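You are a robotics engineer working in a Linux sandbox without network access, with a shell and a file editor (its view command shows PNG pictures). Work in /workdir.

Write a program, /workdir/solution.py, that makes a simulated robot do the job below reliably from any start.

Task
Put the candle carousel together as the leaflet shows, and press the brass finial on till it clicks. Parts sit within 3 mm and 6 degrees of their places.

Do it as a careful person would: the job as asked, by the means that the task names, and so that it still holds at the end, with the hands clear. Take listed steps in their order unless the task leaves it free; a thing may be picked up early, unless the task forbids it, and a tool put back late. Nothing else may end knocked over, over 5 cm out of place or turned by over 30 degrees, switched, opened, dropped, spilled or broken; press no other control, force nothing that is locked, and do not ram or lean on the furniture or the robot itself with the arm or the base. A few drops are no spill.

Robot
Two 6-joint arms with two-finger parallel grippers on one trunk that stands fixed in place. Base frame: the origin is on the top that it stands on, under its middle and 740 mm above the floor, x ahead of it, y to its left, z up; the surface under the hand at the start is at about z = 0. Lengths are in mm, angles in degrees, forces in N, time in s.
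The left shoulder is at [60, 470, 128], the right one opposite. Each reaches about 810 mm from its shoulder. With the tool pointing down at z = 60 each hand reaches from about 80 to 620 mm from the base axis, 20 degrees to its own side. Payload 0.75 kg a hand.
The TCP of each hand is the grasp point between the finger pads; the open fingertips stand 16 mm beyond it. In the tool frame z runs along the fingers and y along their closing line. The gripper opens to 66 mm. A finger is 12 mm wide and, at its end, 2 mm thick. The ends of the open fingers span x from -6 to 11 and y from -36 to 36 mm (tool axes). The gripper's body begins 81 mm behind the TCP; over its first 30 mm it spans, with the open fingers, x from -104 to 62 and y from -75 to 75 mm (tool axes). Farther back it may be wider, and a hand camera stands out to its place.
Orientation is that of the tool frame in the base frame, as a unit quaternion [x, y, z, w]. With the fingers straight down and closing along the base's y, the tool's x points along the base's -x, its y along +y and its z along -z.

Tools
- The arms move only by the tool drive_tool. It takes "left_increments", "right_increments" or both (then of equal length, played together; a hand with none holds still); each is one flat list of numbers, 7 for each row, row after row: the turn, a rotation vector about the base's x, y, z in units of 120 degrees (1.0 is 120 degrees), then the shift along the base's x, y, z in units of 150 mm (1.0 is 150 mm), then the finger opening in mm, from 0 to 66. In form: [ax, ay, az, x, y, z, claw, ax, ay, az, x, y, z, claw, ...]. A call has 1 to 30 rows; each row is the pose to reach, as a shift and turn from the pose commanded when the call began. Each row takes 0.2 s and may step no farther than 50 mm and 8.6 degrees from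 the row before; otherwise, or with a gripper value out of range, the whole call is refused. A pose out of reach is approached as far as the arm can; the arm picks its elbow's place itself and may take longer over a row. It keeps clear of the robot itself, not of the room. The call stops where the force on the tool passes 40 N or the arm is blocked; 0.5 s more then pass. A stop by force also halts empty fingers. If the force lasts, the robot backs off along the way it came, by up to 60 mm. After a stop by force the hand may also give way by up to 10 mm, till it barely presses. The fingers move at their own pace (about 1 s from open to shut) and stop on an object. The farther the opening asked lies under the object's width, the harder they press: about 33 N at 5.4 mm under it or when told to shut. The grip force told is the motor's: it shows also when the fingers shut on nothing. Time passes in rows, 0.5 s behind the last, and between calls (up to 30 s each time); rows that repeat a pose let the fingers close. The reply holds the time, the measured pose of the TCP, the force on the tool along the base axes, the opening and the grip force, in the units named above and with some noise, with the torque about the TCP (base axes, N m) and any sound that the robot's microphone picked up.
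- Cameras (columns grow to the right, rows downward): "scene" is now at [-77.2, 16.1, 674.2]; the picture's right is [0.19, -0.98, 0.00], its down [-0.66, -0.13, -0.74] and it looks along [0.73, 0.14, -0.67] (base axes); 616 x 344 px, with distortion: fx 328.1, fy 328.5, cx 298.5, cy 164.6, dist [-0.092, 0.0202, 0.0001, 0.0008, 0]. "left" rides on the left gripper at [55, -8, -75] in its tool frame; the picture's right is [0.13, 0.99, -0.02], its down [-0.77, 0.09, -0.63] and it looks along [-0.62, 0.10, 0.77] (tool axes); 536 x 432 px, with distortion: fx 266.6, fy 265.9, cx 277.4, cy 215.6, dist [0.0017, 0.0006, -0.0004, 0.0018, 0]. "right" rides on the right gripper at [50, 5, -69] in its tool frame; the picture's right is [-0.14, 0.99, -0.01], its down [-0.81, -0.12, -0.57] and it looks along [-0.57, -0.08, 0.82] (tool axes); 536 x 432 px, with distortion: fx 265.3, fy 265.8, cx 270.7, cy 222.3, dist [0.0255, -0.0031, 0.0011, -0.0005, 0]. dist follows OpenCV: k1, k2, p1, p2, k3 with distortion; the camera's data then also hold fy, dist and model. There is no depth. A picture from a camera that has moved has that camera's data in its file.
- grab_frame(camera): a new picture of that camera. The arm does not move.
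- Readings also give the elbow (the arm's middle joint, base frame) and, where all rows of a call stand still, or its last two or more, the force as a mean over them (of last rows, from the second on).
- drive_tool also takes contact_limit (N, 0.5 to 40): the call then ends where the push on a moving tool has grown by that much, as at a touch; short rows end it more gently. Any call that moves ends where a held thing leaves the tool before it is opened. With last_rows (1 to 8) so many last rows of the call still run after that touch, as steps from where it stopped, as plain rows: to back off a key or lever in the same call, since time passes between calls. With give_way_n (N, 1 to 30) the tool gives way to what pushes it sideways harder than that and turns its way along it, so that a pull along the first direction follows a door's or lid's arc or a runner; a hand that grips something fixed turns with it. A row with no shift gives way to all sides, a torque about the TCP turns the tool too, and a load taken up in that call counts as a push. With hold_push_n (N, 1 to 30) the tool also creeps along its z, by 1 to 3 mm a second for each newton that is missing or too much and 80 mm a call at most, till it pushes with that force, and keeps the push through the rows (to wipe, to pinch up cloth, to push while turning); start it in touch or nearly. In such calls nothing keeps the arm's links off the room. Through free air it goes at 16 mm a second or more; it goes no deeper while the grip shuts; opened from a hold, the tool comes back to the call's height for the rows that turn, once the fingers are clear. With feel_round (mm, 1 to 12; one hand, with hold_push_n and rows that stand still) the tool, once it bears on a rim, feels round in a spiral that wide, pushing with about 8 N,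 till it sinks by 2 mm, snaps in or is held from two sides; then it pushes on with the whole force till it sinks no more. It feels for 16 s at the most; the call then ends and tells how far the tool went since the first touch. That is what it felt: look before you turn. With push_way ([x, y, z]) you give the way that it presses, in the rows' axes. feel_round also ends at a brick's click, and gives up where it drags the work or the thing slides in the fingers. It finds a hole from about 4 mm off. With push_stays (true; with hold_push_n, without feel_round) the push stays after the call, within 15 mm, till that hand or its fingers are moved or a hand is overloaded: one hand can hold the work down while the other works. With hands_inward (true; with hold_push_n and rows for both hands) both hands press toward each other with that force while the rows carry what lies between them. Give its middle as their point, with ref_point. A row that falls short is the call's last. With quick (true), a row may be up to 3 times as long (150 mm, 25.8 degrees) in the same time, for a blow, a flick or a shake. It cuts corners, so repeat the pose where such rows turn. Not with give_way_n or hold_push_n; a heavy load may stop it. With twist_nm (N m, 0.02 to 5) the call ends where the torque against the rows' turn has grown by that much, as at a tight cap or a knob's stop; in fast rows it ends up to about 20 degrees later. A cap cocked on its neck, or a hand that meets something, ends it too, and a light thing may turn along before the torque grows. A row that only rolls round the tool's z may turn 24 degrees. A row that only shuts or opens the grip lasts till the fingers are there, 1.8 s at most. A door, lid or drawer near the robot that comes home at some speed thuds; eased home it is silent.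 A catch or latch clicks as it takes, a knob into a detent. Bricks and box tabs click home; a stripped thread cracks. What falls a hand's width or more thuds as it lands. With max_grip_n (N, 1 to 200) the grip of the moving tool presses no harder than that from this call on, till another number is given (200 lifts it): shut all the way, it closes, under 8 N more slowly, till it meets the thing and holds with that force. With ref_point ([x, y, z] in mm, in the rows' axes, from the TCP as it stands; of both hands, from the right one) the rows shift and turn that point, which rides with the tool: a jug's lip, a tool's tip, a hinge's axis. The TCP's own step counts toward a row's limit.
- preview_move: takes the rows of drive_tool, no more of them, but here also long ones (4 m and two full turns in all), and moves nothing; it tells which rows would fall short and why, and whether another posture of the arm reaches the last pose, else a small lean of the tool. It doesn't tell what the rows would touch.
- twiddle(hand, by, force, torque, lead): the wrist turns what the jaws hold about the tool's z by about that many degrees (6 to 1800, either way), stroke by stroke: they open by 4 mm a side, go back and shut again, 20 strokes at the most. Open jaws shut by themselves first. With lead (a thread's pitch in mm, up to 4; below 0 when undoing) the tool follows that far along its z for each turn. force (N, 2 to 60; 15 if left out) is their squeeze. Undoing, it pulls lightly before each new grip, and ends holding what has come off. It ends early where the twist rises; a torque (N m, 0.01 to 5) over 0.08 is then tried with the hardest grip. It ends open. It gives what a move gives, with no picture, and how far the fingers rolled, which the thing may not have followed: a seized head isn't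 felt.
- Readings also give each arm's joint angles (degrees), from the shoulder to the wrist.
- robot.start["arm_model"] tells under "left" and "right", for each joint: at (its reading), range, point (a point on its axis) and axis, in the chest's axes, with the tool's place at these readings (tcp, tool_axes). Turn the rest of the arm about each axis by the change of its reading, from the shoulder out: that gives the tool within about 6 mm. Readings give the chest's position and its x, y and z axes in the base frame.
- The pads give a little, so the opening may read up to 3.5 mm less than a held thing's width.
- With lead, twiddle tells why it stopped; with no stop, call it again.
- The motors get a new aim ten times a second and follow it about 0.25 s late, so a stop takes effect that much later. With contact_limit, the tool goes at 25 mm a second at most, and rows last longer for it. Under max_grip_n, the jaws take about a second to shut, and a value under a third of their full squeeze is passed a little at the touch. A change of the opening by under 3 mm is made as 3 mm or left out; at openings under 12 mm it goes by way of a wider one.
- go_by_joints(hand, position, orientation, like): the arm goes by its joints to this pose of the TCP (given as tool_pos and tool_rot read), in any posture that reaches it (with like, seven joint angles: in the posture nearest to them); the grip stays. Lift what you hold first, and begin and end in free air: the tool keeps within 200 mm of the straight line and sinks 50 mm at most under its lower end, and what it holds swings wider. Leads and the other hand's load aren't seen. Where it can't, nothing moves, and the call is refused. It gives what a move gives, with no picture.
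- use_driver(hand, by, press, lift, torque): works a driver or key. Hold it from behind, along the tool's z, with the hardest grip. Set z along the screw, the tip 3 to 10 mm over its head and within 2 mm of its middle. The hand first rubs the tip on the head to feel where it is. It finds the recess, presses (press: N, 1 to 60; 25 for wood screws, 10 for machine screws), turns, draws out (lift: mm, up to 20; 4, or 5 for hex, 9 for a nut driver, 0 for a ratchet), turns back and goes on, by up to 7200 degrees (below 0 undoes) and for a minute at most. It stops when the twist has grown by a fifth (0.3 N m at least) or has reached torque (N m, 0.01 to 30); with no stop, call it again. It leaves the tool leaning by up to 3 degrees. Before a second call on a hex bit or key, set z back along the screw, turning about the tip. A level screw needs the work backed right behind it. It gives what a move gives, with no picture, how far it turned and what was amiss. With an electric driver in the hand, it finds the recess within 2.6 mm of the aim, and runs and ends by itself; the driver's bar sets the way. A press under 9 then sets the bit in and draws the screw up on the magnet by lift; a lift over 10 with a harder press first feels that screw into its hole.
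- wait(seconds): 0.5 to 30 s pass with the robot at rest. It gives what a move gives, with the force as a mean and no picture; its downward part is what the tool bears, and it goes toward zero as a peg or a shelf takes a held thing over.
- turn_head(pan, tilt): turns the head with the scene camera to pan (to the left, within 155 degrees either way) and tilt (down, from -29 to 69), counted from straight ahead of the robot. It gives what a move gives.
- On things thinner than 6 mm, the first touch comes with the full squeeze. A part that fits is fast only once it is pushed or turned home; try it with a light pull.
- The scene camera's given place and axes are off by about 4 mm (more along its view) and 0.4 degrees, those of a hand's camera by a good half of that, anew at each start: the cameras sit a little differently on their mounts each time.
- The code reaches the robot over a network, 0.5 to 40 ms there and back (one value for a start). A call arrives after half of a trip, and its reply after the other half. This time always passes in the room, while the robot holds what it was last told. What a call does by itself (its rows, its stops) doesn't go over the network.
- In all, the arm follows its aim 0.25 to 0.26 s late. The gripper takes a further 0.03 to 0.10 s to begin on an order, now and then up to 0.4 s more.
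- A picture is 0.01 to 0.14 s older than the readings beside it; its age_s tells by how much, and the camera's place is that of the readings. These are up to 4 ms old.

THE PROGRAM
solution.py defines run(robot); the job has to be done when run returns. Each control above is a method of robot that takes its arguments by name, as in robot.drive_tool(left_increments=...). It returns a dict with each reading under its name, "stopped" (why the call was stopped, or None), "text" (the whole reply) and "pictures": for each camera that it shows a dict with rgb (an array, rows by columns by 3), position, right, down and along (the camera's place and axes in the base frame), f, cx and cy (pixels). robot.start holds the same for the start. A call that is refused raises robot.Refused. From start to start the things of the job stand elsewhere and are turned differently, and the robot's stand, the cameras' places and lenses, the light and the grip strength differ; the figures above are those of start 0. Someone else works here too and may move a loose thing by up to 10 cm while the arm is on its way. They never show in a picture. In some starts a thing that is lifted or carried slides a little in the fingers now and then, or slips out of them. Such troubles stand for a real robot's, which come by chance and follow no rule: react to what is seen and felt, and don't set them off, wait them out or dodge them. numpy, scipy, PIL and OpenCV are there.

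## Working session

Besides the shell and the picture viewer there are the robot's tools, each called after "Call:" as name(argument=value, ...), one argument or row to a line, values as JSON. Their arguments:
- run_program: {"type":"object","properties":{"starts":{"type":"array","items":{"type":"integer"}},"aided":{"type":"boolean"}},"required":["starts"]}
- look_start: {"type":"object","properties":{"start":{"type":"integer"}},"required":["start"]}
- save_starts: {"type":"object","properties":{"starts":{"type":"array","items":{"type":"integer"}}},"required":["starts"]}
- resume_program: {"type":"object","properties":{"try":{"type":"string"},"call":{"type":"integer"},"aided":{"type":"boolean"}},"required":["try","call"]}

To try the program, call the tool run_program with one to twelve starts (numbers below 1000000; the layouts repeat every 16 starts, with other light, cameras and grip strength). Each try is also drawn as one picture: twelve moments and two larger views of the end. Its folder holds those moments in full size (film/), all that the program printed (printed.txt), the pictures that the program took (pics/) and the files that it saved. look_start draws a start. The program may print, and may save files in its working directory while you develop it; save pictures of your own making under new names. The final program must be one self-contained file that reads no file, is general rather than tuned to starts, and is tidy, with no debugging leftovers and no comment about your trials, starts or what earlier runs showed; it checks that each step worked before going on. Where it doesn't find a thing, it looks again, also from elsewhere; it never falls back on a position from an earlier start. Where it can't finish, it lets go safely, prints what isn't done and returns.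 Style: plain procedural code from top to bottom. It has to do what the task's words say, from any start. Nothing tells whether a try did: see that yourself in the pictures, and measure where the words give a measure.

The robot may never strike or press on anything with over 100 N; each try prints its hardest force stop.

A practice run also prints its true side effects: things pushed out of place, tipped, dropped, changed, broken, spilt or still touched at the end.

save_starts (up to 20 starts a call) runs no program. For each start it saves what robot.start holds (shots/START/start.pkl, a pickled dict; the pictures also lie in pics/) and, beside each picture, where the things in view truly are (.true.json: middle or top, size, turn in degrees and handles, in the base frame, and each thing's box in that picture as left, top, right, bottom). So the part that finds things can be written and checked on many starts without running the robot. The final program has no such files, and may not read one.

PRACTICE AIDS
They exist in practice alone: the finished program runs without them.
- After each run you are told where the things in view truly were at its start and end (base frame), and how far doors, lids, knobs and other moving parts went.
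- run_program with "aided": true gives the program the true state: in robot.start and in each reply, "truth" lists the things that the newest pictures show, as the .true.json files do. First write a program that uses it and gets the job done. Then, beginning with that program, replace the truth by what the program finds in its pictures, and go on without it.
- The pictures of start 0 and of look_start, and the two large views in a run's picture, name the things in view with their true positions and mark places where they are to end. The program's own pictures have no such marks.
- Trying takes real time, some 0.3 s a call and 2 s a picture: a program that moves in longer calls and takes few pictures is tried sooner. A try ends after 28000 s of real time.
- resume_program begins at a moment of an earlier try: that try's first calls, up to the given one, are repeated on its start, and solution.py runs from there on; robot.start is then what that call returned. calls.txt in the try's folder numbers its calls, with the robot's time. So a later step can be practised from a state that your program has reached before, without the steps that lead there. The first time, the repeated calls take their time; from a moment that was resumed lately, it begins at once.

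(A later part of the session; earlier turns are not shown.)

```bash
cd /workdir/dev/src && cat 60_* 70_* 75_*
```

```text
# ---------------------------------------------------------------- searching pictures for things

# For each colour: log(red / green), log(green / blue) and log(brightness), then how far each of them varies.
PALETTE = np.array([(-0.5, 0.29, 4.7, 0.22, 0.2, 0.5), (0.65, 0.6, 5.3, 0.2, 0.28, 0.4), (0.95, 0.13, 4.95, 0.35, 0.25, 0.5),
                    (0.27, 0.18, 4.45, 0.15, 0.16, 0.4), (0.04, 0.1, 5.45, 0.1, 0.12, 0.45),
                    (0.3, 0.8, 4.7, 0.16, 0.27, 0.6), (0.24, 0.4, 5.15, 0.13, 0.17, 0.5), (0, 0, 5, 0.2, 0.2, 0.6)],
                   np.float32)
BENCH = np.array([[150, -640], [820, 640]])
ASPECTS = unit([d for d in product(range(-2, 3), repeat=3) if max(map(abs, d)) == 2] + np.array([0.03, 0.02, 0.01]))


def likeness(view, colour):
    """How well each pixel matches a colour."""
    if colour not in view.colours:
        red, green, blue = np.log(blur(np.asarray(view.picture["rgb"], np.float32), 1) + 8).transpose(2, 0, 1)
        tint = np.dstack([red - green, green - blue, np.maximum(red, green)])
        view.colours[colour] = np.exp(-0.5 * (((tint - PALETTE[colour, :3]) / PALETTE[colour, 3:]) ** 2).sum(2))
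    return view.colours[colour]


def aspects(form):
    """For each side from which a shape may be seen: some edge samples and some points of its surface."""
    if form.aspects is None:
        edges, spots, skin = [], [], some(np.arange(len(form.skin)), 150)
        for eye in form.middle + ASPECTS * (250 + 2 * form.radius):
            picks, rim = outline(form, eye)
            weight = np.cumsum(norm(form.along[picks], axis=1) * (1 + rim[picks]))
            picks = picks[np.searchsorted(weight, np.linspace(0, weight[-1], 100, endpoint=False))]
            lifted = form.point[picks] + 0.15 * (form.first[picks] + form.second[picks])
            edges.append(some(picks[~hidden(form, eye, lifted)], 40))
            spots.append(some(skin[~hidden(form, eye, form.skin[skin], -0.3)], 16))
        form.aspects = np.array(edges), np.array(spots)
    return form.aspects


def find_table_edges(world, view):
    """The table's far edge and its two ends, as frames whose x axis points off the table."""
    M, middle = inverse(place_of(view)) @ place_of(world.table), middle_of(named(world, "base")[0]) * [1, 1, 0]
    for side, span in ((0, (-520, 520)), (90, (-150, 300)), (-90, (-300, 150))):
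        lines = (shift(middle) @ turn(Z, side + np.arange(-8, 8, 0.4))[:, None]
                 @ shift(np.outer(np.arange(*((380, 800) if side else (150, 450)), 3), X))).reshape(-1, 4, 4)
        score = 0
        for x in (-8, 8):
            pixels = project(view, apply(M @ lines, X * x + np.outer(np.linspace(*span, 50), Y)))
            score += (read_at(grain(view, 1.5), pixels) * doubled(np.gradient(pixels, axis=1))).sum((1, 2))
        world.table_edges.append(lines[score.argmax()])


def room_on_table(world, points):
    """How far points are from the table's edges."""
    return np.min([points[..., 0] - BENCH[0, 0]] + [-apply(inverse(edge), points)[..., 0] for edge in world.table_edges], 0)


def clear_of(view, bulk):
    """A mask of the pixels that the balls leave uncovered."""
    mask, bulk = np.ones(view.picture["rgb"].shape[:2], np.float32), bulk[bulk[:, 2] > bulk[:, 3] + 8]
    for pixel, radius in zip(project(view, bulk[:, :3]).round(), view.picture["f"] * bulk[:, 3] / bulk[:, 2]):
        cv2.circle(mask, (int(pixel[0]), int(pixel[1])), int(radius + 0.7), 0, -1)
    return mask


def unexplained(world, view):
    """What is left of a view without the robot, the known parts and the known edges."""
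    back = inverse(place_of(view))
    free = clear_of(view, np.vstack([view.robot] + [carried(back @ place_of(part), np.insert(part.shape.skin, 3, 1.7, 1))
                                                    for part in world.parts if part.known]))
    novel = cv2.erode(free, np.ones((3, 3)))
    for body in world.bodies:
        if body.known and body.name in FURNITURE:
            pixels, tangents, _ = imaged(view, body.shape, back @ place_of(body), showing(world, view, body, 2000))
            ends = (pixels[:, None] + unit(tangents)[:, None] * [[-2], [2]]) * 16
            cv2.polylines(novel, list(ends.round().astype(np.int32)), False, 0.2, 3, cv2.LINE_8, 4)
    for edge in world.table_edges:
        band = apply(back @ place_of(world.table) @ edge @ shift(np.outer(range(-700, 700, 50), Y)),
                     np.array([(-14, 0, 0), (14, 0, 0), (14, 50, 0), (-14, 50, 0)]))
        for piece in band[band[..., 2].min(1) > 40]:
            cv2.fillConvexPoly(novel, project(view, piece).round().astype(np.int32), 0)
    return Record(view=view, back=back, open=clear_of(view, view.robot), free=free, grain={0: grain(view, 0) * novel[..., None]})


def resemblance(form, poses, leftovers, sigma):
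    """How much the views look as if the shape stood at each of the poses."""
    edges, spots = aspects(form)
    total, weights = np.zeros(len(poses)), np.zeros(len(poses))
    for left in leftovers:
        M = left.back @ poses
        middles = apply(M, form.middle)
        seen = np.nonzero(in_picture(left.view, project(left.view, middles)))[0]
        if len(seen):
            M, middles = M[seen], middles[seen]
            side = (np.einsum("ni,nij->nj", middles, M[:, :3, :3]) @ ASPECTS.T).argmin(1)
            pixels, onward, inside = (project(left.view, apply(M, points).astype(np.float32)) for points in (
                form.point[edges][side], (form.point + form.along)[edges][side], form.skin[spots][side]))
            edged = (read_at(grain(left, sigma), pixels) * doubled(onward - pixels)).sum(2)
            edged = np.tanh(2 * edged).reshape(len(seen), 8, -1).mean(2)
            painted = sum(read_at(likeness(left.view, colour), inside) * (form.paint[spots][side] == colour)
                          for colour in set(form.paint))
            painted = (painted * read_at(left.free, inside)).mean(1)
            weight = np.minimum(1, form.radius * 12 / norm(middles, axis=1))
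            total[seen] += weight * (edged.mean(1) - 0.3 * edged.std(1) + 0.1) * (painted + 0.05)
            weights[seen] += weight * read_at(left.open, inside).mean(1) ** 2
    return total / (weights + 0.5)


def relief(world):
    """The height of the trays and the base over the table, on a 4 mm grid."""
    heights = np.zeros(np.ptp(BENCH, axis=0)[::-1] // 4 + 1, np.float32)
    for body in world.bodies:
        if body.known and body.name in ("base", "pillar tray", "vane tray"):
            points = apply(inverse(place_of(world.table)) @ place_of(body), body.shape.skin)
            cells = (np.clip(points[:, :2], *BENCH) - BENCH[0]) // 4
            np.maximum.at(heights, tuple(cells.T[::-1].astype(int)), points[:, 2])
    return heights


def guesses(world, name, leftovers):
    """Poses worth a closer look: in the part's seats, and at rest wherever there is something of its colour."""
    form, random, table = world.shapes[name], world.random, place_of(world.table)
    turns = RESTS[name] @ shift(-form.skin[form.paint == form.paint.min()].mean(0))
    lying = random.integers(len(turns), size=(300, 300))
    spots, heights = random.uniform(*BENCH, (300, 300, 2)), relief(world) * (name not in FURNITURE)
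    levels = read_at(heights, (spots - BENCH[0]) / 4) - apply(turns, form.corners)[..., 2].min(1)[lying]
    total, weights = 0, 0.5
    for left in leftovers:
        pixels = project(left.view, apply(left.back @ table, np.dstack([spots, levels])).astype(np.float32))
        busy = 0.05 + blur(norm(left.grain[0], axis=2), 4) if name not in FURNITURE else 1
        total += read_at(blur(likeness(left.view, form.paint.min()) * left.free, 2) * busy, pixels)
        weights += read_at(left.free, pixels)
    odds = (total / weights).astype(float).ravel() ** 3 + 1e-12
    odds *= spots[..., 1].ravel() * {"vane tray": 1, "pillar tray": -1}.get(name, 0) >= 0
    odds *= room_on_table(world, np.dstack([spots, levels])).ravel() > 0
    picks = random.choice(len(odds), 8000, p=odds / odds.sum())
    yaws = random.uniform(-1, 1, len(picks)) * (45 if name in FURNITURE else 180)
    leans = random.normal(size=(len(picks), 6)) * errors(0, 30) * random.random((len(picks), 1)) ** 2
    poses = (shift(np.insert(spots.reshape(-1, 2)[picks], 2, 0, 1)) @ turn(Z, yaws)
             @ twist(leans * (name not in FURNITURE)) @ turns[lying.ravel()[picks]])
    points = apply(poses, np.vstack([some(form.corners, 60), some(form.skin, 20)]))
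    poses[:, 2, 3] += (read_at(heights, (points[..., :2] - BENCH[0]) / 4 - 0.5) - points[..., 2]).max(1)
    seated = [place_of(seat.carrier) @ seat.pose @ turn(Z, range(0, 360, 6))
              for seat in seats(world, name, RACKS) + seats(world, name, HOMES)]
    return np.vstack([table @ poses, *seated])


def best_guesses(world, name, views, count):
    """The most promising poses for a kind of thing, each improved by trial and error, the best first."""
    form = world.shapes[name]
    leftovers = [unexplained(world, view) for view in views]
    poses = guesses(world, name, leftovers)
    scores, middles, kept = resemblance(form, poses, leftovers, 3), apply(poses, form.middle), []
    for _ in range(count):
        kept.append(scores.argmax())
        scores[norm(middles - middles[kept[-1]], axis=1) < form.radius / 2] *= 0.85
        scores[kept[-1]] = -1
    poses = poses[kept] @ shift(form.middle)
    free = np.array([2, 2, 0, 0, 0, 0.7] if name in FURNITURE else [0.8, 0.8, 0.4, 1.2, 1.2, 1.5])
    for sigma, step in ((3, 12), (3, 8), (3, 6), (3, 4), (1.5, 4), (1.5, 2), (1.5, 2), (1.5, 1), (0, 1), (0, 0.5)):
        moves = world.random.normal(size=(30, count, 6)) * free * errors(step, step) * np.linspace(0, 1.3, 30)[:, None, None]
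        tries = shift(poses[:, :3, 3]) @ twist(moves) @ shift(-poses[:, :3, 3]) @ poses
        scores = resemblance(form, tries.reshape(-1, 4, 4) @ shift(-form.middle), leftovers, sigma).reshape(30, count)
        poses, scores = tries[scores.argmax(0), np.arange(count)], scores.max(0)
    order = np.argsort(-scores)
    return poses[order] @ shift(-form.middle), scores[order]


def overlaps(world, thing):
    """Whether a part would sit inside something else."""
    points = apply(place_of(thing), some(thing.shape.skin, 60))
    depths = [outside(other.shape, apply(inverse(place_of(other)), points)) + (3 if other.name in FURNITURE else -1)
              for other in world.bodies if other.known and other is not thing
              and norm(middle_of(other) - middle_of(thing)) < other.shape.radius + thing.shape.radius]
    return thing.name not in FURNITURE and any(np.mean(depth < 0) > 0.25 for depth in depths)


def try_at(world, thing, pose, views):
    """Fits a thing of unknown place near a pose, in the views that show most of it."""
    put(world, thing, world.table, inverse(place_of(world.table)) @ pose)
    loosen(world, thing, *(((12, 12, 0), (0, 0, 2)) if thing.name in FURNITURE else (3, 6)))
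    if overlaps(world, thing):
        return Record(quality=0.0, count=0)
    return fit(world, thing, sorted(views, key=lambda view: -len(showing(world, view, thing)))[:4])


def find(world, name, views, least):
    """Searches the views for the things of that name whose places aren't known; they must fit at least so well."""
    missing = [body for body in named(world, name) if not body.known]
    if missing:
        poses, scores = best_guesses(world, name, views, 16 + 3 * len(missing))
        poses, scores = (rows[scores > max(0.08, scores[0] / 2)] for rows in (poses, scores))
        if name == "vane":  # but for its peg it looks alike from both sides
            poses, scores = np.vstack([poses, poses @ shift(Z * 11.5 * world.size) @ turn(X, 180)]), np.tile(scores, 2)
        fits = [try_at(world, missing[0], pose, views) for pose in poses]
        merits = np.array([f.quality * f.count / (f.count + 10) + (min(score, 0.3) - 0.25) / 2 for f, score in zip(fits, scores)])
        for i in np.argsort(-merits - 0.03 * poses[:, 2, 2]):
            if missing and merits[i] > least:
                match = try_at(world, missing[0], poses[i], views)
                if match.quality > 0.9 * fits[i].quality:
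                    note("find", name, middle_of(missing[0]).round(), scores[i], match.quality, match.count, merits[i])  # DEV
                    adopt(world, match)
                    if not overlaps(world, missing[0]):
                        missing.pop(0).known = True
    return not missing


# ---------------------------------------------------------------- keeping clear of things

ROOMY = 32  # the clearance that quick moves need
FIST = np.array([(0, 0, -20, 45), (0, 35, -85, 45), (0, -35, -85, 45), (-65, 0, -120, 50), (0, 0, -160, 45)])


class Trouble(Exception):
    """A step did not go as planned."""


def partner(world, arm):
    return world.arms[arm is world.arms[0]]


def thinned(points, pitch):
    return points[np.unique((points / pitch).round() @ [1, 1e3, 1e6], return_index=True)[1]]


def part_balls(part):
    return np.insert(thinned(part.shape.skin, 10), 3, 1, 1)


def bulk_of(arm, hand=hand_balls):
    """The hand and what it holds, as balls in the tool's frame."""
    return np.vstack([hand(arm.gap)] + ([carried(arm.load.pose, part_balls(arm.load))] if arm.load else []))


def surroundings(world, but=(), floor=0):
    """The things that stand about; unknown ones may reach up to the floor. Postures of the other arm go into room.company."""
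    skipped = [*but, *(arm.load for arm in world.arms)]
    points = np.vstack([-1000 * Z] + [apply(place_of(body), body.shape.skin) for body in world.bodies
                                      if body.known and body not in skipped])
    fine, coarse = (cKDTree(cloud, 48, balanced_tree=False) for cloud in (points, thinned(points, 7)))
    return Record(world=world, fine=fine, coarse=coarse, floor=floor, company=[])


def gaps(room, bulk, enough):
    """How far each ball is from the table and the things on it."""
    radii = bulk[..., 3]
    distances = bulk[..., 2] - place_of(room.world.table)[2, 3] - room.floor * (bulk[..., 0] > 220)
    for small, large, tree in ((0, 6, room.fine), (6, 14, room.coarse), (14, 50, room.coarse)):
        group = (radii > small) & (radii <= large)
        distances[group] = np.minimum(distances[group], tree.query(bulk[group][:, :3], distance_upper_bound=large + enough)[0])
    return np.minimum(distances - radii, enough)


def clearance(room, arm, joints, bulk):
    """How far an arm is from everything, up to ROOMY, for any number of postures."""
    result, valid = np.full(joints.shape[:-1], -99.0), np.isfinite(joints).all(-1)
    result[valid] = gaps(room, arm_balls(arm, joints[valid], bulk), ROOMY).min(-1)
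    ours = arm_balls(arm, joints[valid], FIST)[:, :, None]
    for other in room.company:
        theirs = arm_balls(partner(room.world, arm), other, FIST)
        apart = norm(ours[..., :3] - theirs[:, :3], axis=-1) - ours[..., 3] - theirs[:, 3]
        result[valid] = np.minimum(result[valid], apart.min((1, 2)) - 15)
    return result


def bend_of(joints):
    return 1 if joints[4] > 0 else -1


def way_out(room, arm, joints, bulk):
    """The best straight way from a posture into the open: where it ends, and its tightest spot."""
    tool, lengths = tool_at(arm, joints), np.arange(7, 170, 7)
    back, home = -tool[:3, 2], unit((SHOULDERS[arm.name] - tool[:3, 3]) * [1, 1, 0])
    ways = unit([Z, Z + back, back, back * [1, 1, 0.3], 2 * Z + home, Z + home])
    paths = joints_for(arm, shift(ways[:, None] * lengths[:, None]) @ tool, bend_of(joints))
    smooth = abs(np.diff(paths, axis=1, prepend=np.broadcast_to(joints, (len(ways), 1, 6)))).max(2) < 15
    paths[~(smooth & (leeway(paths) > min(0, leeway(joints) - 1)))] = np.nan
    free = clearance(room, arm, paths, bulk)
    tightest = np.minimum.accumulate(free, axis=1)
    merits = 25 * np.tanh(tightest / 6) + np.minimum(tightest, 14) + 0.6 * free - 0.03 * lengths
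    best = np.unravel_index(merits.argmax(), merits.shape)
    return Record(joints=paths[best], tightest=tightest[best], free=free[best])


def route(room, arm, start, goal, bulk):
    """Postures to pass on the way from one posture to another, with the arm raised as far as needed."""
    def tightest(a, b):
        return clearance(room, arm, np.linspace(a, b, int(abs(b - a) @ [0.5, 0.5, 0.4, 0.15, 0.2, 0.1]) + 2), bulk).min()

    wanted = min(tightest(start, start), tightest(goal, goal)) - 3
    best, stops = tightest(start, goal), [goal]
    for height in np.linspace(8, 60, 90):
        if best >= wanted:
            break
        shares = np.sort(np.clip(room.world.random.uniform(-0.5, 1.5, (room.world.random.integers(1, 3), 6)), 0, 1), 0)
        raised = start + (goal - start) * shares
        raised[:, 1:3] -= room.world.random.uniform((0.2, -0.7), (1, 0.7), (len(raised), 2)) * height
        tried = [*np.clip(raised, LOWEST + 3, HIGHEST - 3), goal]
        free = min(tightest(a, b) for a, b in zip([start] + tried, tried))
        if free > best and leeway(np.array(tried[:-1])).min() > -6:
            best, stops = free, tried
    if best < min(12, wanted):
        raise Trouble(f"the {arm.name} arm has no free way")
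    return stops


# ---------------------------------------------------------------- moving the arms
# Friction gives each joint some play: it follows its aim only once that leads by enough. Both the middle and the
# width of the play grow with the weight that the joint bears. Figures are in degrees and N m, one for each joint.

WEIGHTS = ((1, (20, 0, 200), 7.8), (2, (0, 0, 150), 7.4), (5, (-9, 0, -111), 8.3))  # link, where on it, N
SAG = np.array([0, 0.147, 0.11, 0.7, 0.2, 0])
PLAY, PLAY_BY_WEIGHT = np.array([0.15, 0.3, 0.5, 0.25, 0.25, 0.22]), np.array([0, 0.1, 0, 0, 0, 0])
DROOP = np.array([0, 0.32, 0, 0, 0, 0])
SCATTER = np.array([0.07, 0.11, 0.15, 0.15, 0.16, 0.14])
STIFFNESS = np.array([2.5, 6, 6.5, 1.2, 3.7, 0.2])


def lag(arm, joints, sides):
    """How far the joints stand from their aims after moving up (side 1) or down (-1), or in the middle of their play (0)."""
    chain = frames(arm, joints)
    torques = sum(-weight / 1000 * levers(arm, joints, apply(chain[..., j, :, :], np.array(at)))[..., 2, :] * (np.arange(6) <= j)
                  for j, at, weight in WEIGHTS)
    learnt = arm.lags[0] * (1 - sides) / 2 + arm.lags[1] * (1 + sides) / 2
    return DROOP + SAG * torques - sides * (PLAY + PLAY_BY_WEIGHT * abs(torques)) + learnt


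def aim_for(arm, joints, sides):
    return joints - arm.offsets - lag(arm, joints, sides)


def command(world, control, aims, **arguments):
    """Calls the robot, and keeps track of the arms' aims and of their loads."""
    reply = control(**arguments)
    take_readings(world, reply)
    halted = (reply["stopped"] or "commanded pose is now" in reply["text"]
              or any(abs(arm.reading - aim).max() > 25 for arm, aim in aims))
    for arm, aim in aims:
        arm.aim = arm.reading if halted else aim
    for arm in world.arms:
        if arm.load and arm.gap < arm.held_gap / 3:
            lost, arm.load = arm.load, None
            forget(world, lost)
            raise Trouble(f"the {lost.name} slipped out of the fingers")
    if halted:
        raise Trouble(f"a move stopped short: {reply['stopped']}")


def swing(world, arm, joints):
    """A quick move through open space, with all joints turning evenly; in rows where the robot's own way is refused."""
    aim = aim_for(arm, joints, np.sign(joints - posture(arm)))
    tool = frames(arm, aim)[-1]
    try:
        command(world, world.robot.go_by_joints, [(arm, aim)], hand=arm.name, position=tool[:3, 3].tolist(),
                orientation=Rotation.from_matrix(tool[:3, :3]).as_quat().tolist(), like=np.insert(aim * arm.signs, 2, 0).tolist())
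    except world.robot.Refused:
        note("REFUSED swing", posture(arm).round(), joints.round())  # DEV
        drive(world, arm, np.linspace(arm.aim, aim, int(abs(aim - arm.aim).max() / 3) + 2)[1:])
    note("swing", arm.name, joints.round(), "err", posture(arm) - joints)  # DEV


def play(world, tracks, **options):
    """One call with a row for each aim, for one arm or for both."""
    for arm, aims in tracks:
        start, tools = frames(arm, arm.aim)[-1], frames(arm, aims)[:, -1]
        turns = Rotation.from_matrix(tools[:, :3, :3] @ start[:3, :3].T).as_rotvec(degrees=True)
        rows = np.c_[turns / 120, (tools[:, :3, 3] - start[:3, 3]) / 150, np.full(len(aims), arm.claw)]
        options[arm.name + "_increments"] = rows.round(7).ravel().tolist()
    command(world, world.robot.drive_tool, [(arm, aims[-1]) for arm, aims in tracks], **options)


def drive(world, arm, aims, **options):
    """Plays any number of aims; long steps are cut up."""
    tools = frames(arm, [arm.aim, *aims])[:, -1]
    strides = [max(norm(d[:3]) / 45, norm(d[3:]) / DEG / 8) for d in map(untwist, inverse(tools[:-1]) @ tools[1:])]
    aims = np.vstack([np.linspace(a, b, int(stride) + 2)[1:] for a, b, stride in zip([arm.aim, *aims], aims, strides)])
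    for batch in np.array_split(aims, (len(aims) + 29) // 30):
        play(world, [(arm, batch)], **options)


def set_claw(world, arm, opening, **options):
    arm.claw = float(min(opening, 66))
    drive(world, arm, [arm.aim] * 2, **options)


def follow(world, arm, path, freely=True):
    """Leads the joints along postures; those that are to stay rest in the middle of their play. Free moves teach the lags."""
    start = posture(arm)
    path = np.vstack([start, path])
    sides = np.sign(np.diff(path, axis=0)) * (np.ptp(path, axis=0) > 0.02)
    aims = aim_for(arm, path[1:], sides)
    drive(world, arm, [aim_for(arm, start, 0.7 * sides[0]), *aims, aims[-1]])
    note("motion", arm.name, start, path[-1], posture(arm), sides[-1], arm.reading - arm.aim, len(path), freely)  # DEV
    if freely:
        stuck = (posture(arm) - start) * sides[-1] < 0.03
        surprise = np.clip(posture(arm) - path[-1] - 0.1 * stuck * sides[-1], -0.5, 0.5)
        arm.lags = np.clip(arm.lags + 0.25 * surprise * (sides[-1] == [[-1], [1]]), -0.8, 0.8)


def glide(world, arm, goal, pace=8, freely=True):
    """Moves the tool straight to a pose, by so many millimetres a row."""
    tool = place_of(arm.hand)
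    way = untwist(inverse(tool) @ goal)
    rows = int(max(norm(way[:3]), norm(way[3:]) * 150) / pace) + 1
    path = joints_for(arm, tool @ twist(np.linspace(0 * way, way, rows + 1)[1:]), bend_of(posture(arm)))
    if leeway(path).min() < -5 or abs(np.diff([posture(arm), *path], axis=0)).max() > 30:
        raise Trouble(f"a pose is out of the {arm.name} arm's reach")
    follow(world, arm, path, freely)
    note("glide", arm.name, (goal[:3, 3] - tool[:3, 3]).round(), "err", place_of(arm.hand)[:3, 3] - goal[:3, 3], "F", world.reply[arm.name + "_contact_force"])  # DEV


def line_up(world, arm, goal, tip, within):
    """Brings a point that rides with the tool closely to its place, each time with the few joints that serve best."""
    weights = 1 / errors((within, within, 1.5), 1.0)
    for count in range(14):
        tool = place_of(arm.hand)
        miss = np.r_[apply(goal, tip) - apply(tool, tip), untwist(goal @ inverse(tool))[3:]] * weights
        if max(norm(miss[:2]), abs(miss[2]), norm(miss[3:])) < 1:
            break
        J = weights[:, None] * levers(arm, posture(arm), apply(tool, tip)) * DEG
        choices = np.array(list(product((0, 1), repeat=6))[1:])
        steps = np.linalg.pinv(J * choices[:, None]) @ miss
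        costs = ((steps @ J.T - miss) ** 2).sum(1) + 0.3 * choices @ ((J * SCATTER) ** 2).sum(0)
        follow(world, arm, posture(arm) + steps[costs.argmin()])
    note("line_up", count, miss[:3] / weights[:3])  # DEV


def press(world, arm, point, force):
    """Leans on what is under the point with about that force, by giving each joint its share of it."""
    torques = force @ levers(arm, posture(arm), point)[:3] / 1000
    follow(world, arm, posture(arm) + np.outer((0.5, 1), torques / STIFFNESS), freely=False)


def back_out(world, arm):
    """Leaves a tight spot on a straight way."""
    room = surroundings(world)
    if clearance(room, arm, posture(arm)[None], bulk_of(arm))[0] < ROOMY - 8:
        room.company = [posture(partner(world, arm))]
        way = way_out(room, arm, posture(arm), bulk_of(arm))
        if np.isfinite(way.joints).all():
            glide(world, arm, tool_at(arm, way.joints))


def travel(world, arm, joints, floor=0):
    """Goes to a posture in the open, round whatever is in the way."""
    if abs(joints - posture(arm)).max() > 0.5:
        back_out(world, arm)
        room = surroundings(world, floor=floor)
        room.company = [posture(partner(world, arm))]
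        for stop in route(room, arm, posture(arm), joints, bulk_of(arm)):
            swing(world, arm, stop)


def open_hand(world, arm, opening=66):
    """Sets the fingers of an empty hand, where they have room for it."""
    if not arm.load and arm.claw != opening:
        back_out(world, arm)
        set_claw(world, arm, opening)


def park(world, arm):
    travel(world, arm, solve(arm, shift(SHOULDERS[arm.name] + [270, 0, 160]) @ pointing(0, 20)))
    open_hand(world, arm)
```

```bash
cd /workdir/dev/src && cat 80_*
```

```text
# ---------------------------------------------------------------- looking

def take_view(world, arm):
    """A new picture from a hand's camera, or from the head's if no arm is given."""
    camera = arm.name if arm else "scene"
    view = new_view(world, world.robot.grab_frame(camera=camera)["pictures"][camera], arm)
    if arm and arm.gap > 65 and not arm.fingers.known:
        arm.fingers.known = track(world, arm.fingers, [view], 0.5)
    return view


def track(world, thing, views, least=0.33):
    """Refines a thing's pose from the views, if it shows in them about where it is thought to be."""
    match = fit(world, thing, views)
    found = match.quality * match.count / (match.count + 8) > least
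    before = place_of(thing)  # DEV
    if found:
        adopt(world, match)
    note("track", thing.name, found, match.quality, match.count, untwist(inverse(before) @ place_of(thing)) / errors(1, 1))  # DEV
    return found


def viewpoint(world, room, arm, points, wants, distance, liking, screen=None):
    """The posture from which an arm's camera sees most of what is wanted, and how well it sees each point.

    liking rates places for the camera; the screen is more balls that will be in the way."""
    random, count = world.random, 5000
    targets = points[random.choice(len(points), count, p=wants / wants.sum())]
    tools = pointing(heading(targets - SHOULDERS[arm.name]) + random.uniform(-70, 70, count),
                     random.uniform(-10, 75, count), random.normal(0, 60, count))
    sights = unit(random.uniform((-0.4, -0.4, 1), (0.4, 0.3, 1), (count, 3))) * random.uniform(1, 1.6, (count, 1)) * distance
    tools[:, :3, 3] = targets - (tools @ arm.camera.pose @ shift(sights))[:, :3, 3]
    joints = joints_for(arm, tools, 1)
    joints = np.vstack([posture(arm), joints[(leeway(joints) > 6) & (tools[:, 2, 3] > room.floor + ROOMY + 10)]])
    cameras = tool_at(arm, joints) @ arm.camera.pose
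    local = apply(inverse(cameras), points)
    pixels = project(arm.lens, local)
    seen = read_at(clear_of(arm.lens, carried(inverse(arm.camera.pose), bulk_of(arm, visible_hand))), pixels)
    seen *= in_picture(arm.lens, pixels) * np.minimum(1, distance / norm(local, axis=2)) ** 1.5
    likes = liking(cameras[:, :3, 3]) * (1 - abs(joints - joints[0]).max(1) / 900) * np.where(np.arange(len(joints)), 1, 1.15)
    batches = np.array_split(np.argsort(-likes * (seen @ wants)), len(joints) // 200 + 1)
    best = Record(merit=0)
    for i in islice((i for batch in batches for i in batch[clearance(room, arm, joints[batch], bulk_of(arm)) >= ROOMY - 1]), 40):
        eye = cameras[i, :3, 3]
        if likes[i] * seen[i] @ wants > best.merit:
            seen[i] *= ~behind_things(world, eye, points + 3 * unit(eye - points), [a.load for a in world.arms])
            if screen is not None:
                seen[i] *= ~behind_balls(screen - [*eye, 0], points - eye)
            best = max(best, Record(merit=likes[i] * seen[i] @ wants, joints=joints[i], seen=seen[i]), key=lambda view: view.merit)
    return best


def look_over(world, spots, wants, count):
    """Pictures from the head and from so many places of the hands, which show the spots as much as each is wanted."""
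    for arm in world.arms:
        park(world, arm)
    views, eyes = [take_view(world, None)], [0 * Z]
    floor = max([0] + [part.shape.corners[:, 2].max() for part in world.parts if not part.known])

    def liking(places):
        return np.tanh(norm(places[:, None] - eyes, axis=2).min(1) / 110) * np.exp(-((places[:, 2] - 250) / 150) ** 2)

    for _ in range(count):
        room, options = surroundings(world, floor=floor), []
        for arm in world.arms:
            room.company = [posture(partner(world, arm))]
            options.append(viewpoint(world, room, arm, spots, wants, 250, liking))
        best = int(options[1].merit > options[0].merit)
        if options[best].merit > 0:
            travel(world, world.arms[best], options[best].joints, floor)
            views.append(take_view(world, world.arms[best]))
            eyes.append(place_of(views[-1])[:3, 3])
            wants = wants * (1 - 0.6 * options[best].seen)
            for body in world.bodies[:3]:
                if body.known:
                    track(world, body, views[-1:], 0.38)
    return views


def calibrate(world):
    """Finds the furniture from the head, then learns each arm's errors from how its camera sees the base."""
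    base = world.bodies[0]
    for arm in world.arms:
        park(world, arm)
    take_readings(world, world.robot.turn_head(pan=world.random.uniform(-3, 3), tilt=50))
    scene = take_view(world, None)
    if not all([find(world, name, [scene], 0.25) for name in ("base", "leaflet")]):
        raise Trouble("the base or the leaflet was not found")
    find_table_edges(world, scene)
    for arm in world.arms:
        rim, eyes = apply(place_of(base), spokes(24) * 100 + Z * 30), [0 * Z]
        for _ in range(3):
            view = viewpoint(world, surroundings(world, floor=180), arm, rim, np.ones(len(rim)), 270, lambda places: np.tanh(
                norm(places[:, None] - eyes, axis=2).min(1) / 120))
            if not view.merit:
                raise Trouble("the base is out of sight")
            travel(world, arm, view.joints, 180)
            if not track(world, base, [take_view(world, arm)], 0.42):
                raise Trouble("the base is not where it was seen")
            eyes.append(place_of(arm.camera)[:3, 3])
        park(world, arm)
    if not track(world, base, [take_view(world, None)], 0.33):
        raise Trouble("the base has moved")


def best_views(world, thing, views):
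    return sorted(views, key=lambda view: -len(showing(world, view, thing)))[:4]


def still_there(world, body, views):
    """False only if the views show the thing's place well, and not the thing."""
    match = fit(world, body, best_views(world, body, views))
    note("still", body.name, match.quality, match.count)  # DEV
    if match.quality > 0.33:
        adopt(world, match)
    return match.count < 60 or match.quality > (0.36 if body.name == "base" else 0.16 if body.seat else 0.27)


def find_base_again(world, views):
    """The base has been moved, with all that is on it."""
    base, riders = world.bodies[0], fitted(world)
    before = base.pose
    for body in (base, *riders):
        body.known = False
    found = find(world, "base", views, 0.35)
    quarters = round(heading((inverse(base.pose) @ before)[:3, 0]) / 90)
    put(world, base, world.table, base.pose @ turn(Z, 90 * quarters) if found else before, (3, 3, 0), (0, 0, 2))
    for body in (base, *riders):
        body.known = True
    if not (found and track(world, base, best_views(world, base, views))):
        raise Trouble("the base was not found")


def skew_in(seat, part):
    """How far a part is turned from the nearest way in which it fits its seat."""
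    return wrap(heading((inverse(seat_pose(seat)) @ place_of(part))[:3, 0]), {"vane": 360, "cross": 90}.get(part.name, 1e-6))


def height_over(seat, part):
    return (inverse(seat_pose(seat)) @ place_of(part))[2, 3]


def centre_in(world, seat, part, height=0.0, doubt=0.3):
    """Takes a part to be on its seat's axis, but for the play that it has there; a vane hangs in its play."""
    yaw = heading((inverse(seat_pose(seat)) @ place_of(part))[:3, 0]) - skew_in(seat, part)
    lean = 2 if part.name in ("hub", "vane") else 1
    put(world, part, seat.carrier, seat.pose @ shift(Z * height) @ turn(Z, yaw) @ turn(Y, 3 * (part.name == "vane")),
        (0.3, 0.3, doubt), (lean, lean, 3))


def settle(world, part, views):
    """Counts a part as fitted if it is all the way down in one of its seats; the finial must have clicked."""
    for seat in free_seats(world, part.name, HOMES):
        off = inverse(seat_pose(seat)) @ place_of(part)
        if norm(off[:3, 3]) < 15: note("settle", part.name, off[:3, 3], angle(off[:3, 2], Z), skew_in(seat, part))  # DEV
        if ((seat.carrier.name == "base" or seat.carrier.seat) and norm(off[:3, 3]) < 6
                and angle(off[:3, 2], Z) < 9 and abs(skew_in(seat, part)) < 14):
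            centre_in(world, seat, part, off[2, 3], 2)
            track(world, part, views, 0.25)
            note("settled", height_over(seat, part))  # DEV
            if height_over(seat, part) < 1.8 and (part.name != "finial" or world.clicked):
                part.seat = seat


def likely_places(world):
    """Where missing parts were last seen, or else the free seats in their racks."""
    missing = [part for part in world.parts if not part.known]
    return ([middle_of(part) * [1, 1, 0] for part in missing if part.setbacks]
            + [seat_pose(seat)[:3, 3] for part in missing if not part.setbacks for seat in free_seats(world, part.name, RACKS)])


def survey(world, count, hints=()):
    """Looks the table over, above all round the hints; checks what is known, and searches for the rest."""
    spots = np.array(list(product(range(250, 800, 35), range(-600, 601, 35), [20.0])))
    spots = spots[room_on_table(world, spots) > 0]
    wants = np.where(spots[:, 0] > 330, 1, 0.3) + sum(8 * np.exp(-(norm(spots - hint, axis=1) / 130) ** 2) for hint in hints)
    tops = [middle_of(part) + Z * (np.ptp(part.shape.corners[:, 2]) / 2 + 3) for part in fitted(world)]
    unsettle(world)
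    views = look_over(world, np.vstack([spots, *tops]), np.r_[wants, [15] * len(tops)], count)
    dump(world, "survey", views)  # DEV
    if not still_there(world, world.bodies[0], views):
        find_base_again(world, views)
    track_rotors(world, views)
    for body in world.bodies[1:]:
        if body.known and body.name != "leaflet" and body.parent.name != "hand" and not still_there(world, body, views):
            forget(world, body)
    for name in ("pillar tray", "vane tray"):
        find(world, name, views, 0.25)
    for least in (0.55, 0.5, 0.45):
        for name in ("spindle", "cross", "hub", "toadstool", "tree", "candle", "pillar", "vane", "finial"):
            find(world, name, views, least + (0.1 if name == "vane" else 0))
            for part in named(world, name):
                if part.known and not part.seat and part.parent.name != "hand":
                    settle(world, part, best_views(world, part, views))
    snapshot(world, "survey", views)  # DEV


def unsettle(world):
    """Allows that the base has been pushed a little, and that the parts on it have moved within their play."""
    loosen(world, world.bodies[0], (1.5, 1.5, 0), (0, 0, 1))
    for part in fitted(world):
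        centre_in(world, part.seat, part)


def find_spin(world, rotor, riders, views):
    """Turns the spindle or the hub to where the views show the parts that ride on it."""
    parts, spins = fitted(world), turn(Z, range(0, 360, 2))
    for part in parts:
        part.known = False
    leftovers = [unexplained(world, view) for view in views]
    for part in parts:
        part.known = True
    scores = sum(resemblance(part.shape, place_of(rotor) @ spins @ part.pose, leftovers, 3) for part in riders)
    note("spin", rotor.name, scores.argmax() * 2, scores.max(), scores[0])  # DEV
    if scores.max() > 1.3 * scores[0] + 0.02 * len(riders):
        rotor.pose = rotor.pose @ spins[scores.argmax()]


def track_rotors(world, views):
    """Follows the spindle and the hub, which turn freely, with what rides on them."""
    for rotor in fitted(world, "spindle", "hub"):
        riders = fitted(world, "vane") if rotor.name == "hub" else fitted(world, "toadstool", "tree")
        if riders:
            find_spin(world, rotor, riders, views)
        for part in (rotor, *riders):
            track(world, part, best_views(world, part, views))


def track_carousel(world, views):
    """Finds the base and what turns on it anew, after they may have been touched."""
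    unsettle(world)
    if not still_there(world, world.bodies[0], views):
        raise Trouble("the base is not where it was")
    track_rotors(world, views)


def track_load(world, arm, views):
    """Finds how the held part lies in the fingers; it may have slid, or swung square to the pads."""
    part = arm.load
    spot = apply(inverse(part.pose), PAD)
    across = part.pose[:3, 1] * np.sign(part.pose[1, 1]) if part.name in ("vane", "cross") else unit(Y - part.pose[:3, 2] * part.pose[1, 2])
    swing = unit(np.cross(across, Y)) * angle(across, Y) * DEG
    poses = [shift(PAD) @ twist([0, 0, 0, *(swing * share)]) @ shift(-PAD) @ part.pose
             for share in np.linspace(0, 1, int(norm(swing) / DEG / 8) + 1)]

    def quality(trial):
        pose, mm = trial
        put(world, part, arm.hand, pose)
        loosen(world, part, mm, 2 * mm, apply(place_of(part), spot))
        return fit(world, part, views).quality - 0.01 * mm

    quality(max(product(poses, (1.5, 5)), key=quality))
    if not track(world, part, views):
        put(world, part, arm.hand, poses[0], 2, 4)
        return False
    return True


def watch(world, arm, postures, points, distance):
    """Brings the other hand's camera to where it sees the points from the side, clear of the arm's postures."""
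    open_hand(world, partner(world, arm))
    room, tool = surroundings(world), tool_at(arm, postures[-1])
    room.company = [posture(arm), *postures]
    middle = points.mean(0)
    own = unit(middle - apply(tool, arm.camera.pose[:3, 3]))

    def liking(places):
        sights = unit(middle - places)
        return (0.2 + norm(np.cross(sights, own), axis=1)) * np.exp(-((sights[:, 2] + 0.55) / 0.6) ** 2)

    view = viewpoint(world, room, partner(world, arm), points, np.ones(len(points)), distance, liking, carried(tool, visible_hand(arm.gap)))
    if not view.merit:
        raise Trouble("the other hand finds no place to watch from")
    travel(world, partner(world, arm), view.joints)
```

```bash
cd /workdir/dev/src && cat 85_*
```

```text
# ---------------------------------------------------------------- planning how to take a part and where to put it

# For each part: its width between the pads, the turns that leave it alike, and the spots (x, z) to take it by, the best first.
ROUND = range(0, 360, 10)
HOLDS = {"spindle": (9.6, (0, 180), ((0, 70), (0, 100))), "toadstool": (27.8, ROUND, ((0, 38.6),)),
         "tree": (26, ROUND, ((0, 22), (0, 37))), "pillar": (17.6, ROUND, ((0, 64.5), (0, 113))),
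         "candle": (14.1, ROUND, ((0, 42), (0, 56))), "cross": (22, (0, 90, 180, 270), ((30, 5), (46, 5))),
         "hub": (53, ROUND, ((0, 10),)), "vane": (11.4, (0,), ((14, 6.5), (28, 6.5), (42, 6.5))),
         "finial": (21.4, ROUND, ((0, 25.6),))}
PAD = np.array([3, 0, 8.5])  # the spot between the fingers that holds a part, in the tool's frame


def width_of(world, name):
    return HOLDS[name][0] * world.size


def spots_of(world, name):
    return np.insert(HOLDS[name][2], 1, 0, 1) * world.size


def room_in_hand(world, name, tools):
    """How far a part stays from all of the hand but the pads, for tool poses in the part's frame."""
    hand = hand_balls(width_of(world, name))
    hand = carried(tools, hand[hand[:, 2] < -20])
    return (cKDTree(world.shapes[name].skin).query(hand[..., :3], distance_upper_bound=50)[0] - hand[..., 3]).min(1)


def grips(world, name):
    """The proper ways to hold a part: the tool's poses in the part's frame, and what speaks against each."""
    spots = spots_of(world, name)
    courses = range(0, 180, 15) if name == "spindle" else (0,) if HOLDS[name][1] is ROUND else (0, 180)
    spot, course, tilt, roll = np.array(list(product(range(len(spots)), courses, range(0, 130, 6), (0, 180)))).T
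    tools = shift(spots[spot]) @ pointing(course, tilt, roll) @ shift(-PAD)
    free = room_in_hand(world, name, tools)
    costs = 0.5 * spot + 0.6 * (roll > 0) + (np.maximum(0, tilt - 40) / 25) ** 2 + np.exp(-free / 2)
    return Record(tools=tools[free > 0.5], costs=costs[free > 0.5])


def stations(room, arm, tools, opening, lift):
    """How awkward it is to stand at each of the tool poses and to rise from there, and the postures for it."""
    low, high = (np.stack([joints_for(arm, shift(Z * z) @ tools, bend) for bend in (1, -1)]) for z in (0, lift))
    ease = np.minimum(leeway(low), leeway(high))
    costs = 4 * np.exp(-ease / 3) + (low[..., 3] / 130) ** 2 + (abs(high - low).max(-1) / 30) ** 2
    costs = np.where(ease > 1, costs, np.inf)
    low, high = (np.where((costs[0] <= costs[1])[..., None], *joints) for joints in (low, high))
    costs = costs.min(0)
    for joints in (low, high):
        valid = np.isfinite(costs)
        bulk = arm_balls(arm, joints[valid], hand_balls(min(66, opening)))
        free = gaps(room, bulk, 14)
        crowding = (bulk[..., 3] / 8 * (np.exp(-free / 4) - np.exp(-14 / 4))).sum(1)
        costs[valid] += np.where(free.min(1) > 0, crowding, np.inf)
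    return costs, low


def best_stations(world, room, arm, name, pose, tools, lift):
    """For each grip, the best of the part's like turns to stand at: its cost, the part's pose and the posture."""
    poses = pose @ turn(Z, HOLDS[name][1])
    costs, joints = stations(room, arm, poses[:, None] @ tools, width_of(world, name) + 12, lift)
    best = costs.argmin(0), np.arange(len(tools))
    return Record(costs=costs[best], poses=poses[best[0]], joints=joints[best])


def free_seats(world, name, table):
    """The seats in which, as far as is known, nothing stands."""
    taken = np.array([-1000 * Z] + [place_of(part)[:3, 3] for part in world.parts
                                    if (part.seat if table is HOMES else part.known and part.parent.name != "hand")])
    free = [seat for seat in seats(world, name, table) if norm(taken - seat_pose(seat)[:3, 3], axis=1).min() > 4]
    if name == "spindle":  # its two holes are to lie side by side before the arm that brings the figures
        for seat in free:
            seat.pose = seat.pose @ turn(Z, 90 + heading(apply(inverse(seat_pose(seat)), SHOULDERS["left"])))
    return free


def gate_over(room, arm, joints, seat, bulk):
    """The way from the open to just above a seat, if there is one."""
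    hover = joints_for(arm, shift(Z * (seat.depth + 12)) @ tool_at(arm, joints), bend_of(joints))
    gate = way_out(room, arm, hover, bulk)
    return gate if gate.tightest > 1 and gate.free > 12 else None


def proper_picks(world, arm, name):
    """Picks whose grip also serves in a free seat."""
    held, homes, room = grips(world, name), free_seats(world, name, HOMES), surroundings(world)
    goals = [best_stations(world, room, arm, name, seat_pose(seat), held.tools, seat.depth + 12) for seat in homes]
    for part in named(world, name):
        if part.known and not part.seat:
            pick = best_stations(world, surroundings(world, [part]), arm, name, place_of(part), held.tools, 25)
            whim = part.setbacks * 2 * world.random.uniform(0.5, 1.5, len(held.tools))
            for seat, goal in zip(homes, goals):
                costs = pick.costs + held.costs + goal.costs + whim
                for i in np.argsort(costs)[:4]:
                    yield Record(cost=costs[i], part=part, arm=arm, joints=pick.joints[i], seat=seat, goal=goal.joints[i],
                                 grip=inverse(place_of(part)) @ pick.poses[i] @ held.tools[i])


def rough_picks(world, arm, name):
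    """Picks that serve only to lay a part down in a better way; the fingers may close on it askew."""
    for part in named(world, name):
        if part.known and not part.seat:
            pose = place_of(part)
            course, tilt, roll = np.array(list(product(range(-90, 91, 10), range(0, 75, 6), range(-90, 91, 15)))).T
            tools = pointing(course + heading(middle_of(part) - SHOULDERS[arm.name]), tilt, roll)
            tools = np.vstack([shift(spot + Z * rise) @ tools @ shift(-PAD) for spot in apply(pose, spots_of(world, name))
                               for rise in (0, 2.5)])
            held = inverse(pose) @ tools
            skews = np.arcsin(norm(held[:, [0, 2] if name in ("vane", "cross") else [2], 1], axis=1).clip(0, 1)) / DEG
            tools, held, skews = (rows[skews < 55] for rows in (tools, held, skews))
            costs, joints = stations(surroundings(world, [part]), arm, tools, width_of(world, name) + 16, 20)
            costs += 40 + (skews / 15) ** 2 + part.setbacks * 2 * world.random.uniform(0.5, 1.5, len(costs))
            for i in np.argsort(costs)[:60]:
                yield Record(cost=costs[i], part=part, arm=arm, joints=joints[i], seat=None, grip=held[i])


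def plan_pick(world, name):
    """Chooses a part, an arm, a grip, how wide to open the fingers and the way in."""
    room = surroundings(world)
    for picks in (proper_picks, rough_picks):
        options = [pick for arm in world.arms for pick in picks(world, arm, name) if np.isfinite(pick.cost)]
        for pick in sorted(options, key=lambda pick: pick.cost):
            rest = surroundings(world, [pick.part])
            loaded = np.vstack([hand_balls(width_of(world, name)), carried(inverse(pick.grip), part_balls(pick.part))])
            if pick.seat and not gate_over(rest, pick.arm, pick.goal, pick.seat, loaded + [0, 0, 0, 1]):
                continue
            for spare in (26, 18, 12):
                pick.opening = min(66, width_of(world, name) + spare)
                hand = hand_balls(pick.opening)
                pick.gate = way_out(room, pick.arm, pick.joints, hand)
                tightest = min(pick.gate.tightest, *clearance(room, pick.arm, pick.joints[None], hand))
                if tightest > (spare - 12) / 6 and pick.gate.free > 12:
                    return pick
    raise Trouble(f"no grip reaches the {name}")


def resting_places(world, part):
    """Free spots on the table, as seats without depth, and the free seats in the part's rack."""
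    rests = RESTS[part.name][STEADY[part.name]]
    rests = shift(np.outer(-apply(rests, part.shape.corners)[..., 2].min(1), Z)) @ rests
    spots = world.random.uniform((250, -560, 0), (680, 560, 0), (6000, 3))
    poses = shift(spots) @ turn(Z, world.random.uniform(0, 360, len(spots))) @ np.resize(rests, (len(spots), 4, 4))
    points = apply(poses, some(part.shape.skin, 20))
    free = surroundings(world).coarse.query(apply(place_of(world.table), points), distance_upper_bound=25)[0].min(1) > 25
    poses = poses[free & (room_on_table(world, points).min(1) > 50)]
    return free_seats(world, part.name, RACKS) + [Record(carrier=world.table, pose=pose, depth=0) for pose in poses[:600]]


def plan_place(world, arm):
    """Chooses where the held part goes: home if the grip allows it, else to a place from which another grip does."""
    part, room, homes = arm.load, surroundings(world), free_seats(world, arm.load.name, HOMES)

    def options_for(places):
        goals = [best_stations(world, room, arm, part.name, seat_pose(seat), inverse(part.pose)[None], seat.depth + 12)
                 for seat in places]
        return [Record(cost=goal.costs[0], joints=goal.joints[0], carrier=seat.carrier, depth=seat.depth,
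                       pose=inverse(place_of(seat.carrier)) @ goal.poses[0], home=places is homes)
                for seat, goal in zip(places, goals) if np.isfinite(goal.costs[0])]

    def first_open(options):
        for seat in sorted(options, key=lambda seat: seat.cost):
            seat.gate = np.isfinite(seat.cost) and gate_over(room, arm, seat.joints, seat, bulk_of(arm))
            if seat.gate:
                return seat

    if part.misses < 3 and (seat := first_open(options_for(homes))):
        return seat
    held = grips(world, part.name)
    finals = [held.costs + np.min([best_stations(world, room, other, part.name, seat_pose(seat), held.tools, seat.depth + 12).costs
                                   for seat in homes], 0, initial=30) for other in world.arms]
    options = sorted(options_for(resting_places(world, part)), key=lambda seat: seat.cost - 5 * bool(seat.depth))[:120]
    for seat in options:
        seat.cost += min((best_stations(world, room, other, part.name, seat_pose(seat), held.tools[best], 25).costs + costs[best]).min()
                         for other, costs in zip(world.arms, finals) for best in [np.argsort(costs)[:12]])
    if seat := first_open(options):
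        return seat
    raise Trouble(f"there is no place for the {part.name}")


def plan_sweep(world, teams, opening, riders, motion):
    """Chooses a team of arms, each with one of its tool poses, to lead the riders through most of a motion of the first."""
    room, fixed, hand = surroundings(world), surroundings(world, riders), hand_balls(opening)

    def best_way(arm, tools, sweep):
        costs, joints = stations(room, arm, tools, opening, 20)
        valid = np.isfinite(costs)
        costs[valid] += stations(fixed, arm, sweep[-1] @ tools[valid], opening, 20)[0]
        for i in np.argsort(costs)[:np.isfinite(costs).sum()]:
            path = joints_for(arm, sweep @ tools[i], bend_of(joints[i]))
            if leeway(path).min() > 1 and abs(np.diff(path, axis=0)).max() < 14:
                gate = way_out(room, arm, joints[i], hand)
                if min(gate.tightest, clearance(fixed, arm, path, hand).min()) > 1:
                    return Record(cost=costs[i], arm=arm, tool=tools[i], path=path, gate=gate)

    pivot, eased, plans = shift(place_of(riders[0])[:3, 3]), np.sin(np.linspace(0, 90, 29) * DEG) ** 2, []
    for share, team in product((1, 0.8, 0.65, 0.5, 0.35, 0.2), teams):
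        sweep = pivot @ twist(np.outer(share * eased, motion)) @ inverse(pivot)
        ways = [best_way(arm, tools, sweep) for arm, tools in team]
        if all(ways):
            plans.append(Record(cost=sum(way.cost + 3 / share for way in ways), ways=ways, sweep=sweep, opening=opening,
                                body=riders[0]))
    if not plans:
        raise Trouble(f"the arms cannot move the {riders[0].name}")
    return min(plans, key=lambda plan: plan.cost)


def plan_base_move(world, way, degrees):
    """Both hands take opposite cups, candles or pillars from outside, so that the pads face along the rim."""
    base, teams = world.bodies[0], []
    course, tilt = np.array(list(product(range(160, 201, 5), range(18, 67, 4)))).T

    def tools_at(post, filling, bare, filled):
        heights = filled if any(norm(part.seat.pose[:3, 3] - post) < 1 for part in fitted(world, filling)) else bare
        spots = [shift(post + Z * height * world.size) @ pointing(course + heading(post), tilt) @ shift(depth * Z - PAD)
                 for height, depth in heights]
        return place_of(base) @ np.reshape(spots, (-1, 4, 4))

    for filling, bare, filled in (("candle", [(9.5, 0), (11, 0)], [(28, 7), (38, 7)]), ("pillar", [], [(30, 7), (64, 7)])):
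        posts = [seat.pose[:3, 3] for seat in seats(world, filling, HOMES)]
        teams += [[(arm, tools_at(posts[k - 2 * i], filling, bare, filled)) for i, arm in enumerate(world.arms)] for k in range(4)]
    return plan_sweep(world, teams, 34, [base, *fitted(world)], np.r_[way, 0, 0, np.clip(degrees, -70, 70) * DEG])


def plan_hub_turn(world, degrees):
    """One hand goes astride a vane with open fingers; some of its way is lost in the play."""
    held, vanes = grips(world, "vane").tools, fitted(world, "vane")
    spots = shift(apply(held, PAD))
    tools = np.vstack([place_of(vane) @ (spots @ shift(Z * 2) @ turn(Z, skew) @ inverse(spots) @ held)[spots[:, 0, 3] < 35]
                       for vane in vanes for skew in (0, -15, 15, -30, 30)])
    return plan_sweep(world, [[(arm, tools)] for arm in world.arms], 26, fitted(world, "hub") + vanes,
                      np.r_[0, 0, 0, 0, 0, (degrees + 10 * np.sign(degrees)) * DEG])


def way_to_better_place(world):
    """The free straight way that brings the base nearest to both arms, and how far it is from them before and after."""
    base = world.bodies[0]
    centre, room = place_of(base)[:3, 3], surroundings(world, [base, *fitted(world)])
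    ways = np.array(list(product(range(-200, 41, 5), range(-120, 121, 5), [0.0])))
    free = room.fine.query(centre + 5 * Z + np.linspace(0 * ways, ways, 8))[0]
    ways = ways[free.min(0) >= min(base.shape.corners[:, 0].max() + 18, free[0, 0])]
    before, after = (np.max([norm((spots - shoulder)[..., :2], axis=-1) for shoulder in SHOULDERS.values()], 0)
                     for spots in (centre, centre + ways))
    best = (np.maximum(after, 590) + 0.1 * norm(ways, axis=1)).argmin()
    return ways[best], before, after[best]


def turn_toward(world, arm, name, within):
    """The least turn of the carousel that brings a free seat so near to the side which the arm reaches best."""
    centre = place_of(world.bodies[0])[:3, 3]
    turns = [wrap(heading(SHOULDERS[arm.name] + 60 * X - centre) - heading(seat_pose(seat)[:3, 3] - place_of(seat.carrier)[:3, 3]))
             for seat in free_seats(world, name, HOMES)]
    least = min(turns, key=abs)
    return least - np.clip(least, -within, within)


def plan_preparation(world, name):
    """The move of the base or of the hub, if any, that is needed to bring a seat for that part within easy reach."""
    _, arm = min(((norm(middle_of(part) - SHOULDERS[arm.name]), arm) for part in named(world, name) for arm in world.arms
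                  if part.known and not part.seat), key=lambda pair: pair[0])
    held, room, degrees = grips(world, name), surroundings(world), 0
    if name in ("toadstool", "tree", "pillar", "candle") and not any(
            (best_stations(world, room, arm, name, seat_pose(seat), held.tools, seat.depth + 12).costs + held.costs).min() < 4
            for seat in free_seats(world, name, HOMES)):
        degrees = turn_toward(world, arm, name, 90 if name == "pillar" else 40)
    way, before, after = way_to_better_place(world)
    if degrees or before > max(680, after + 25):
        return plan_base_move(world, way, degrees)
    if name == "vane" and fitted(world, "vane") and turn_toward(world, arm, name, 25):
        return plan_hub_turn(world, turn_toward(world, arm, name, 0))
```

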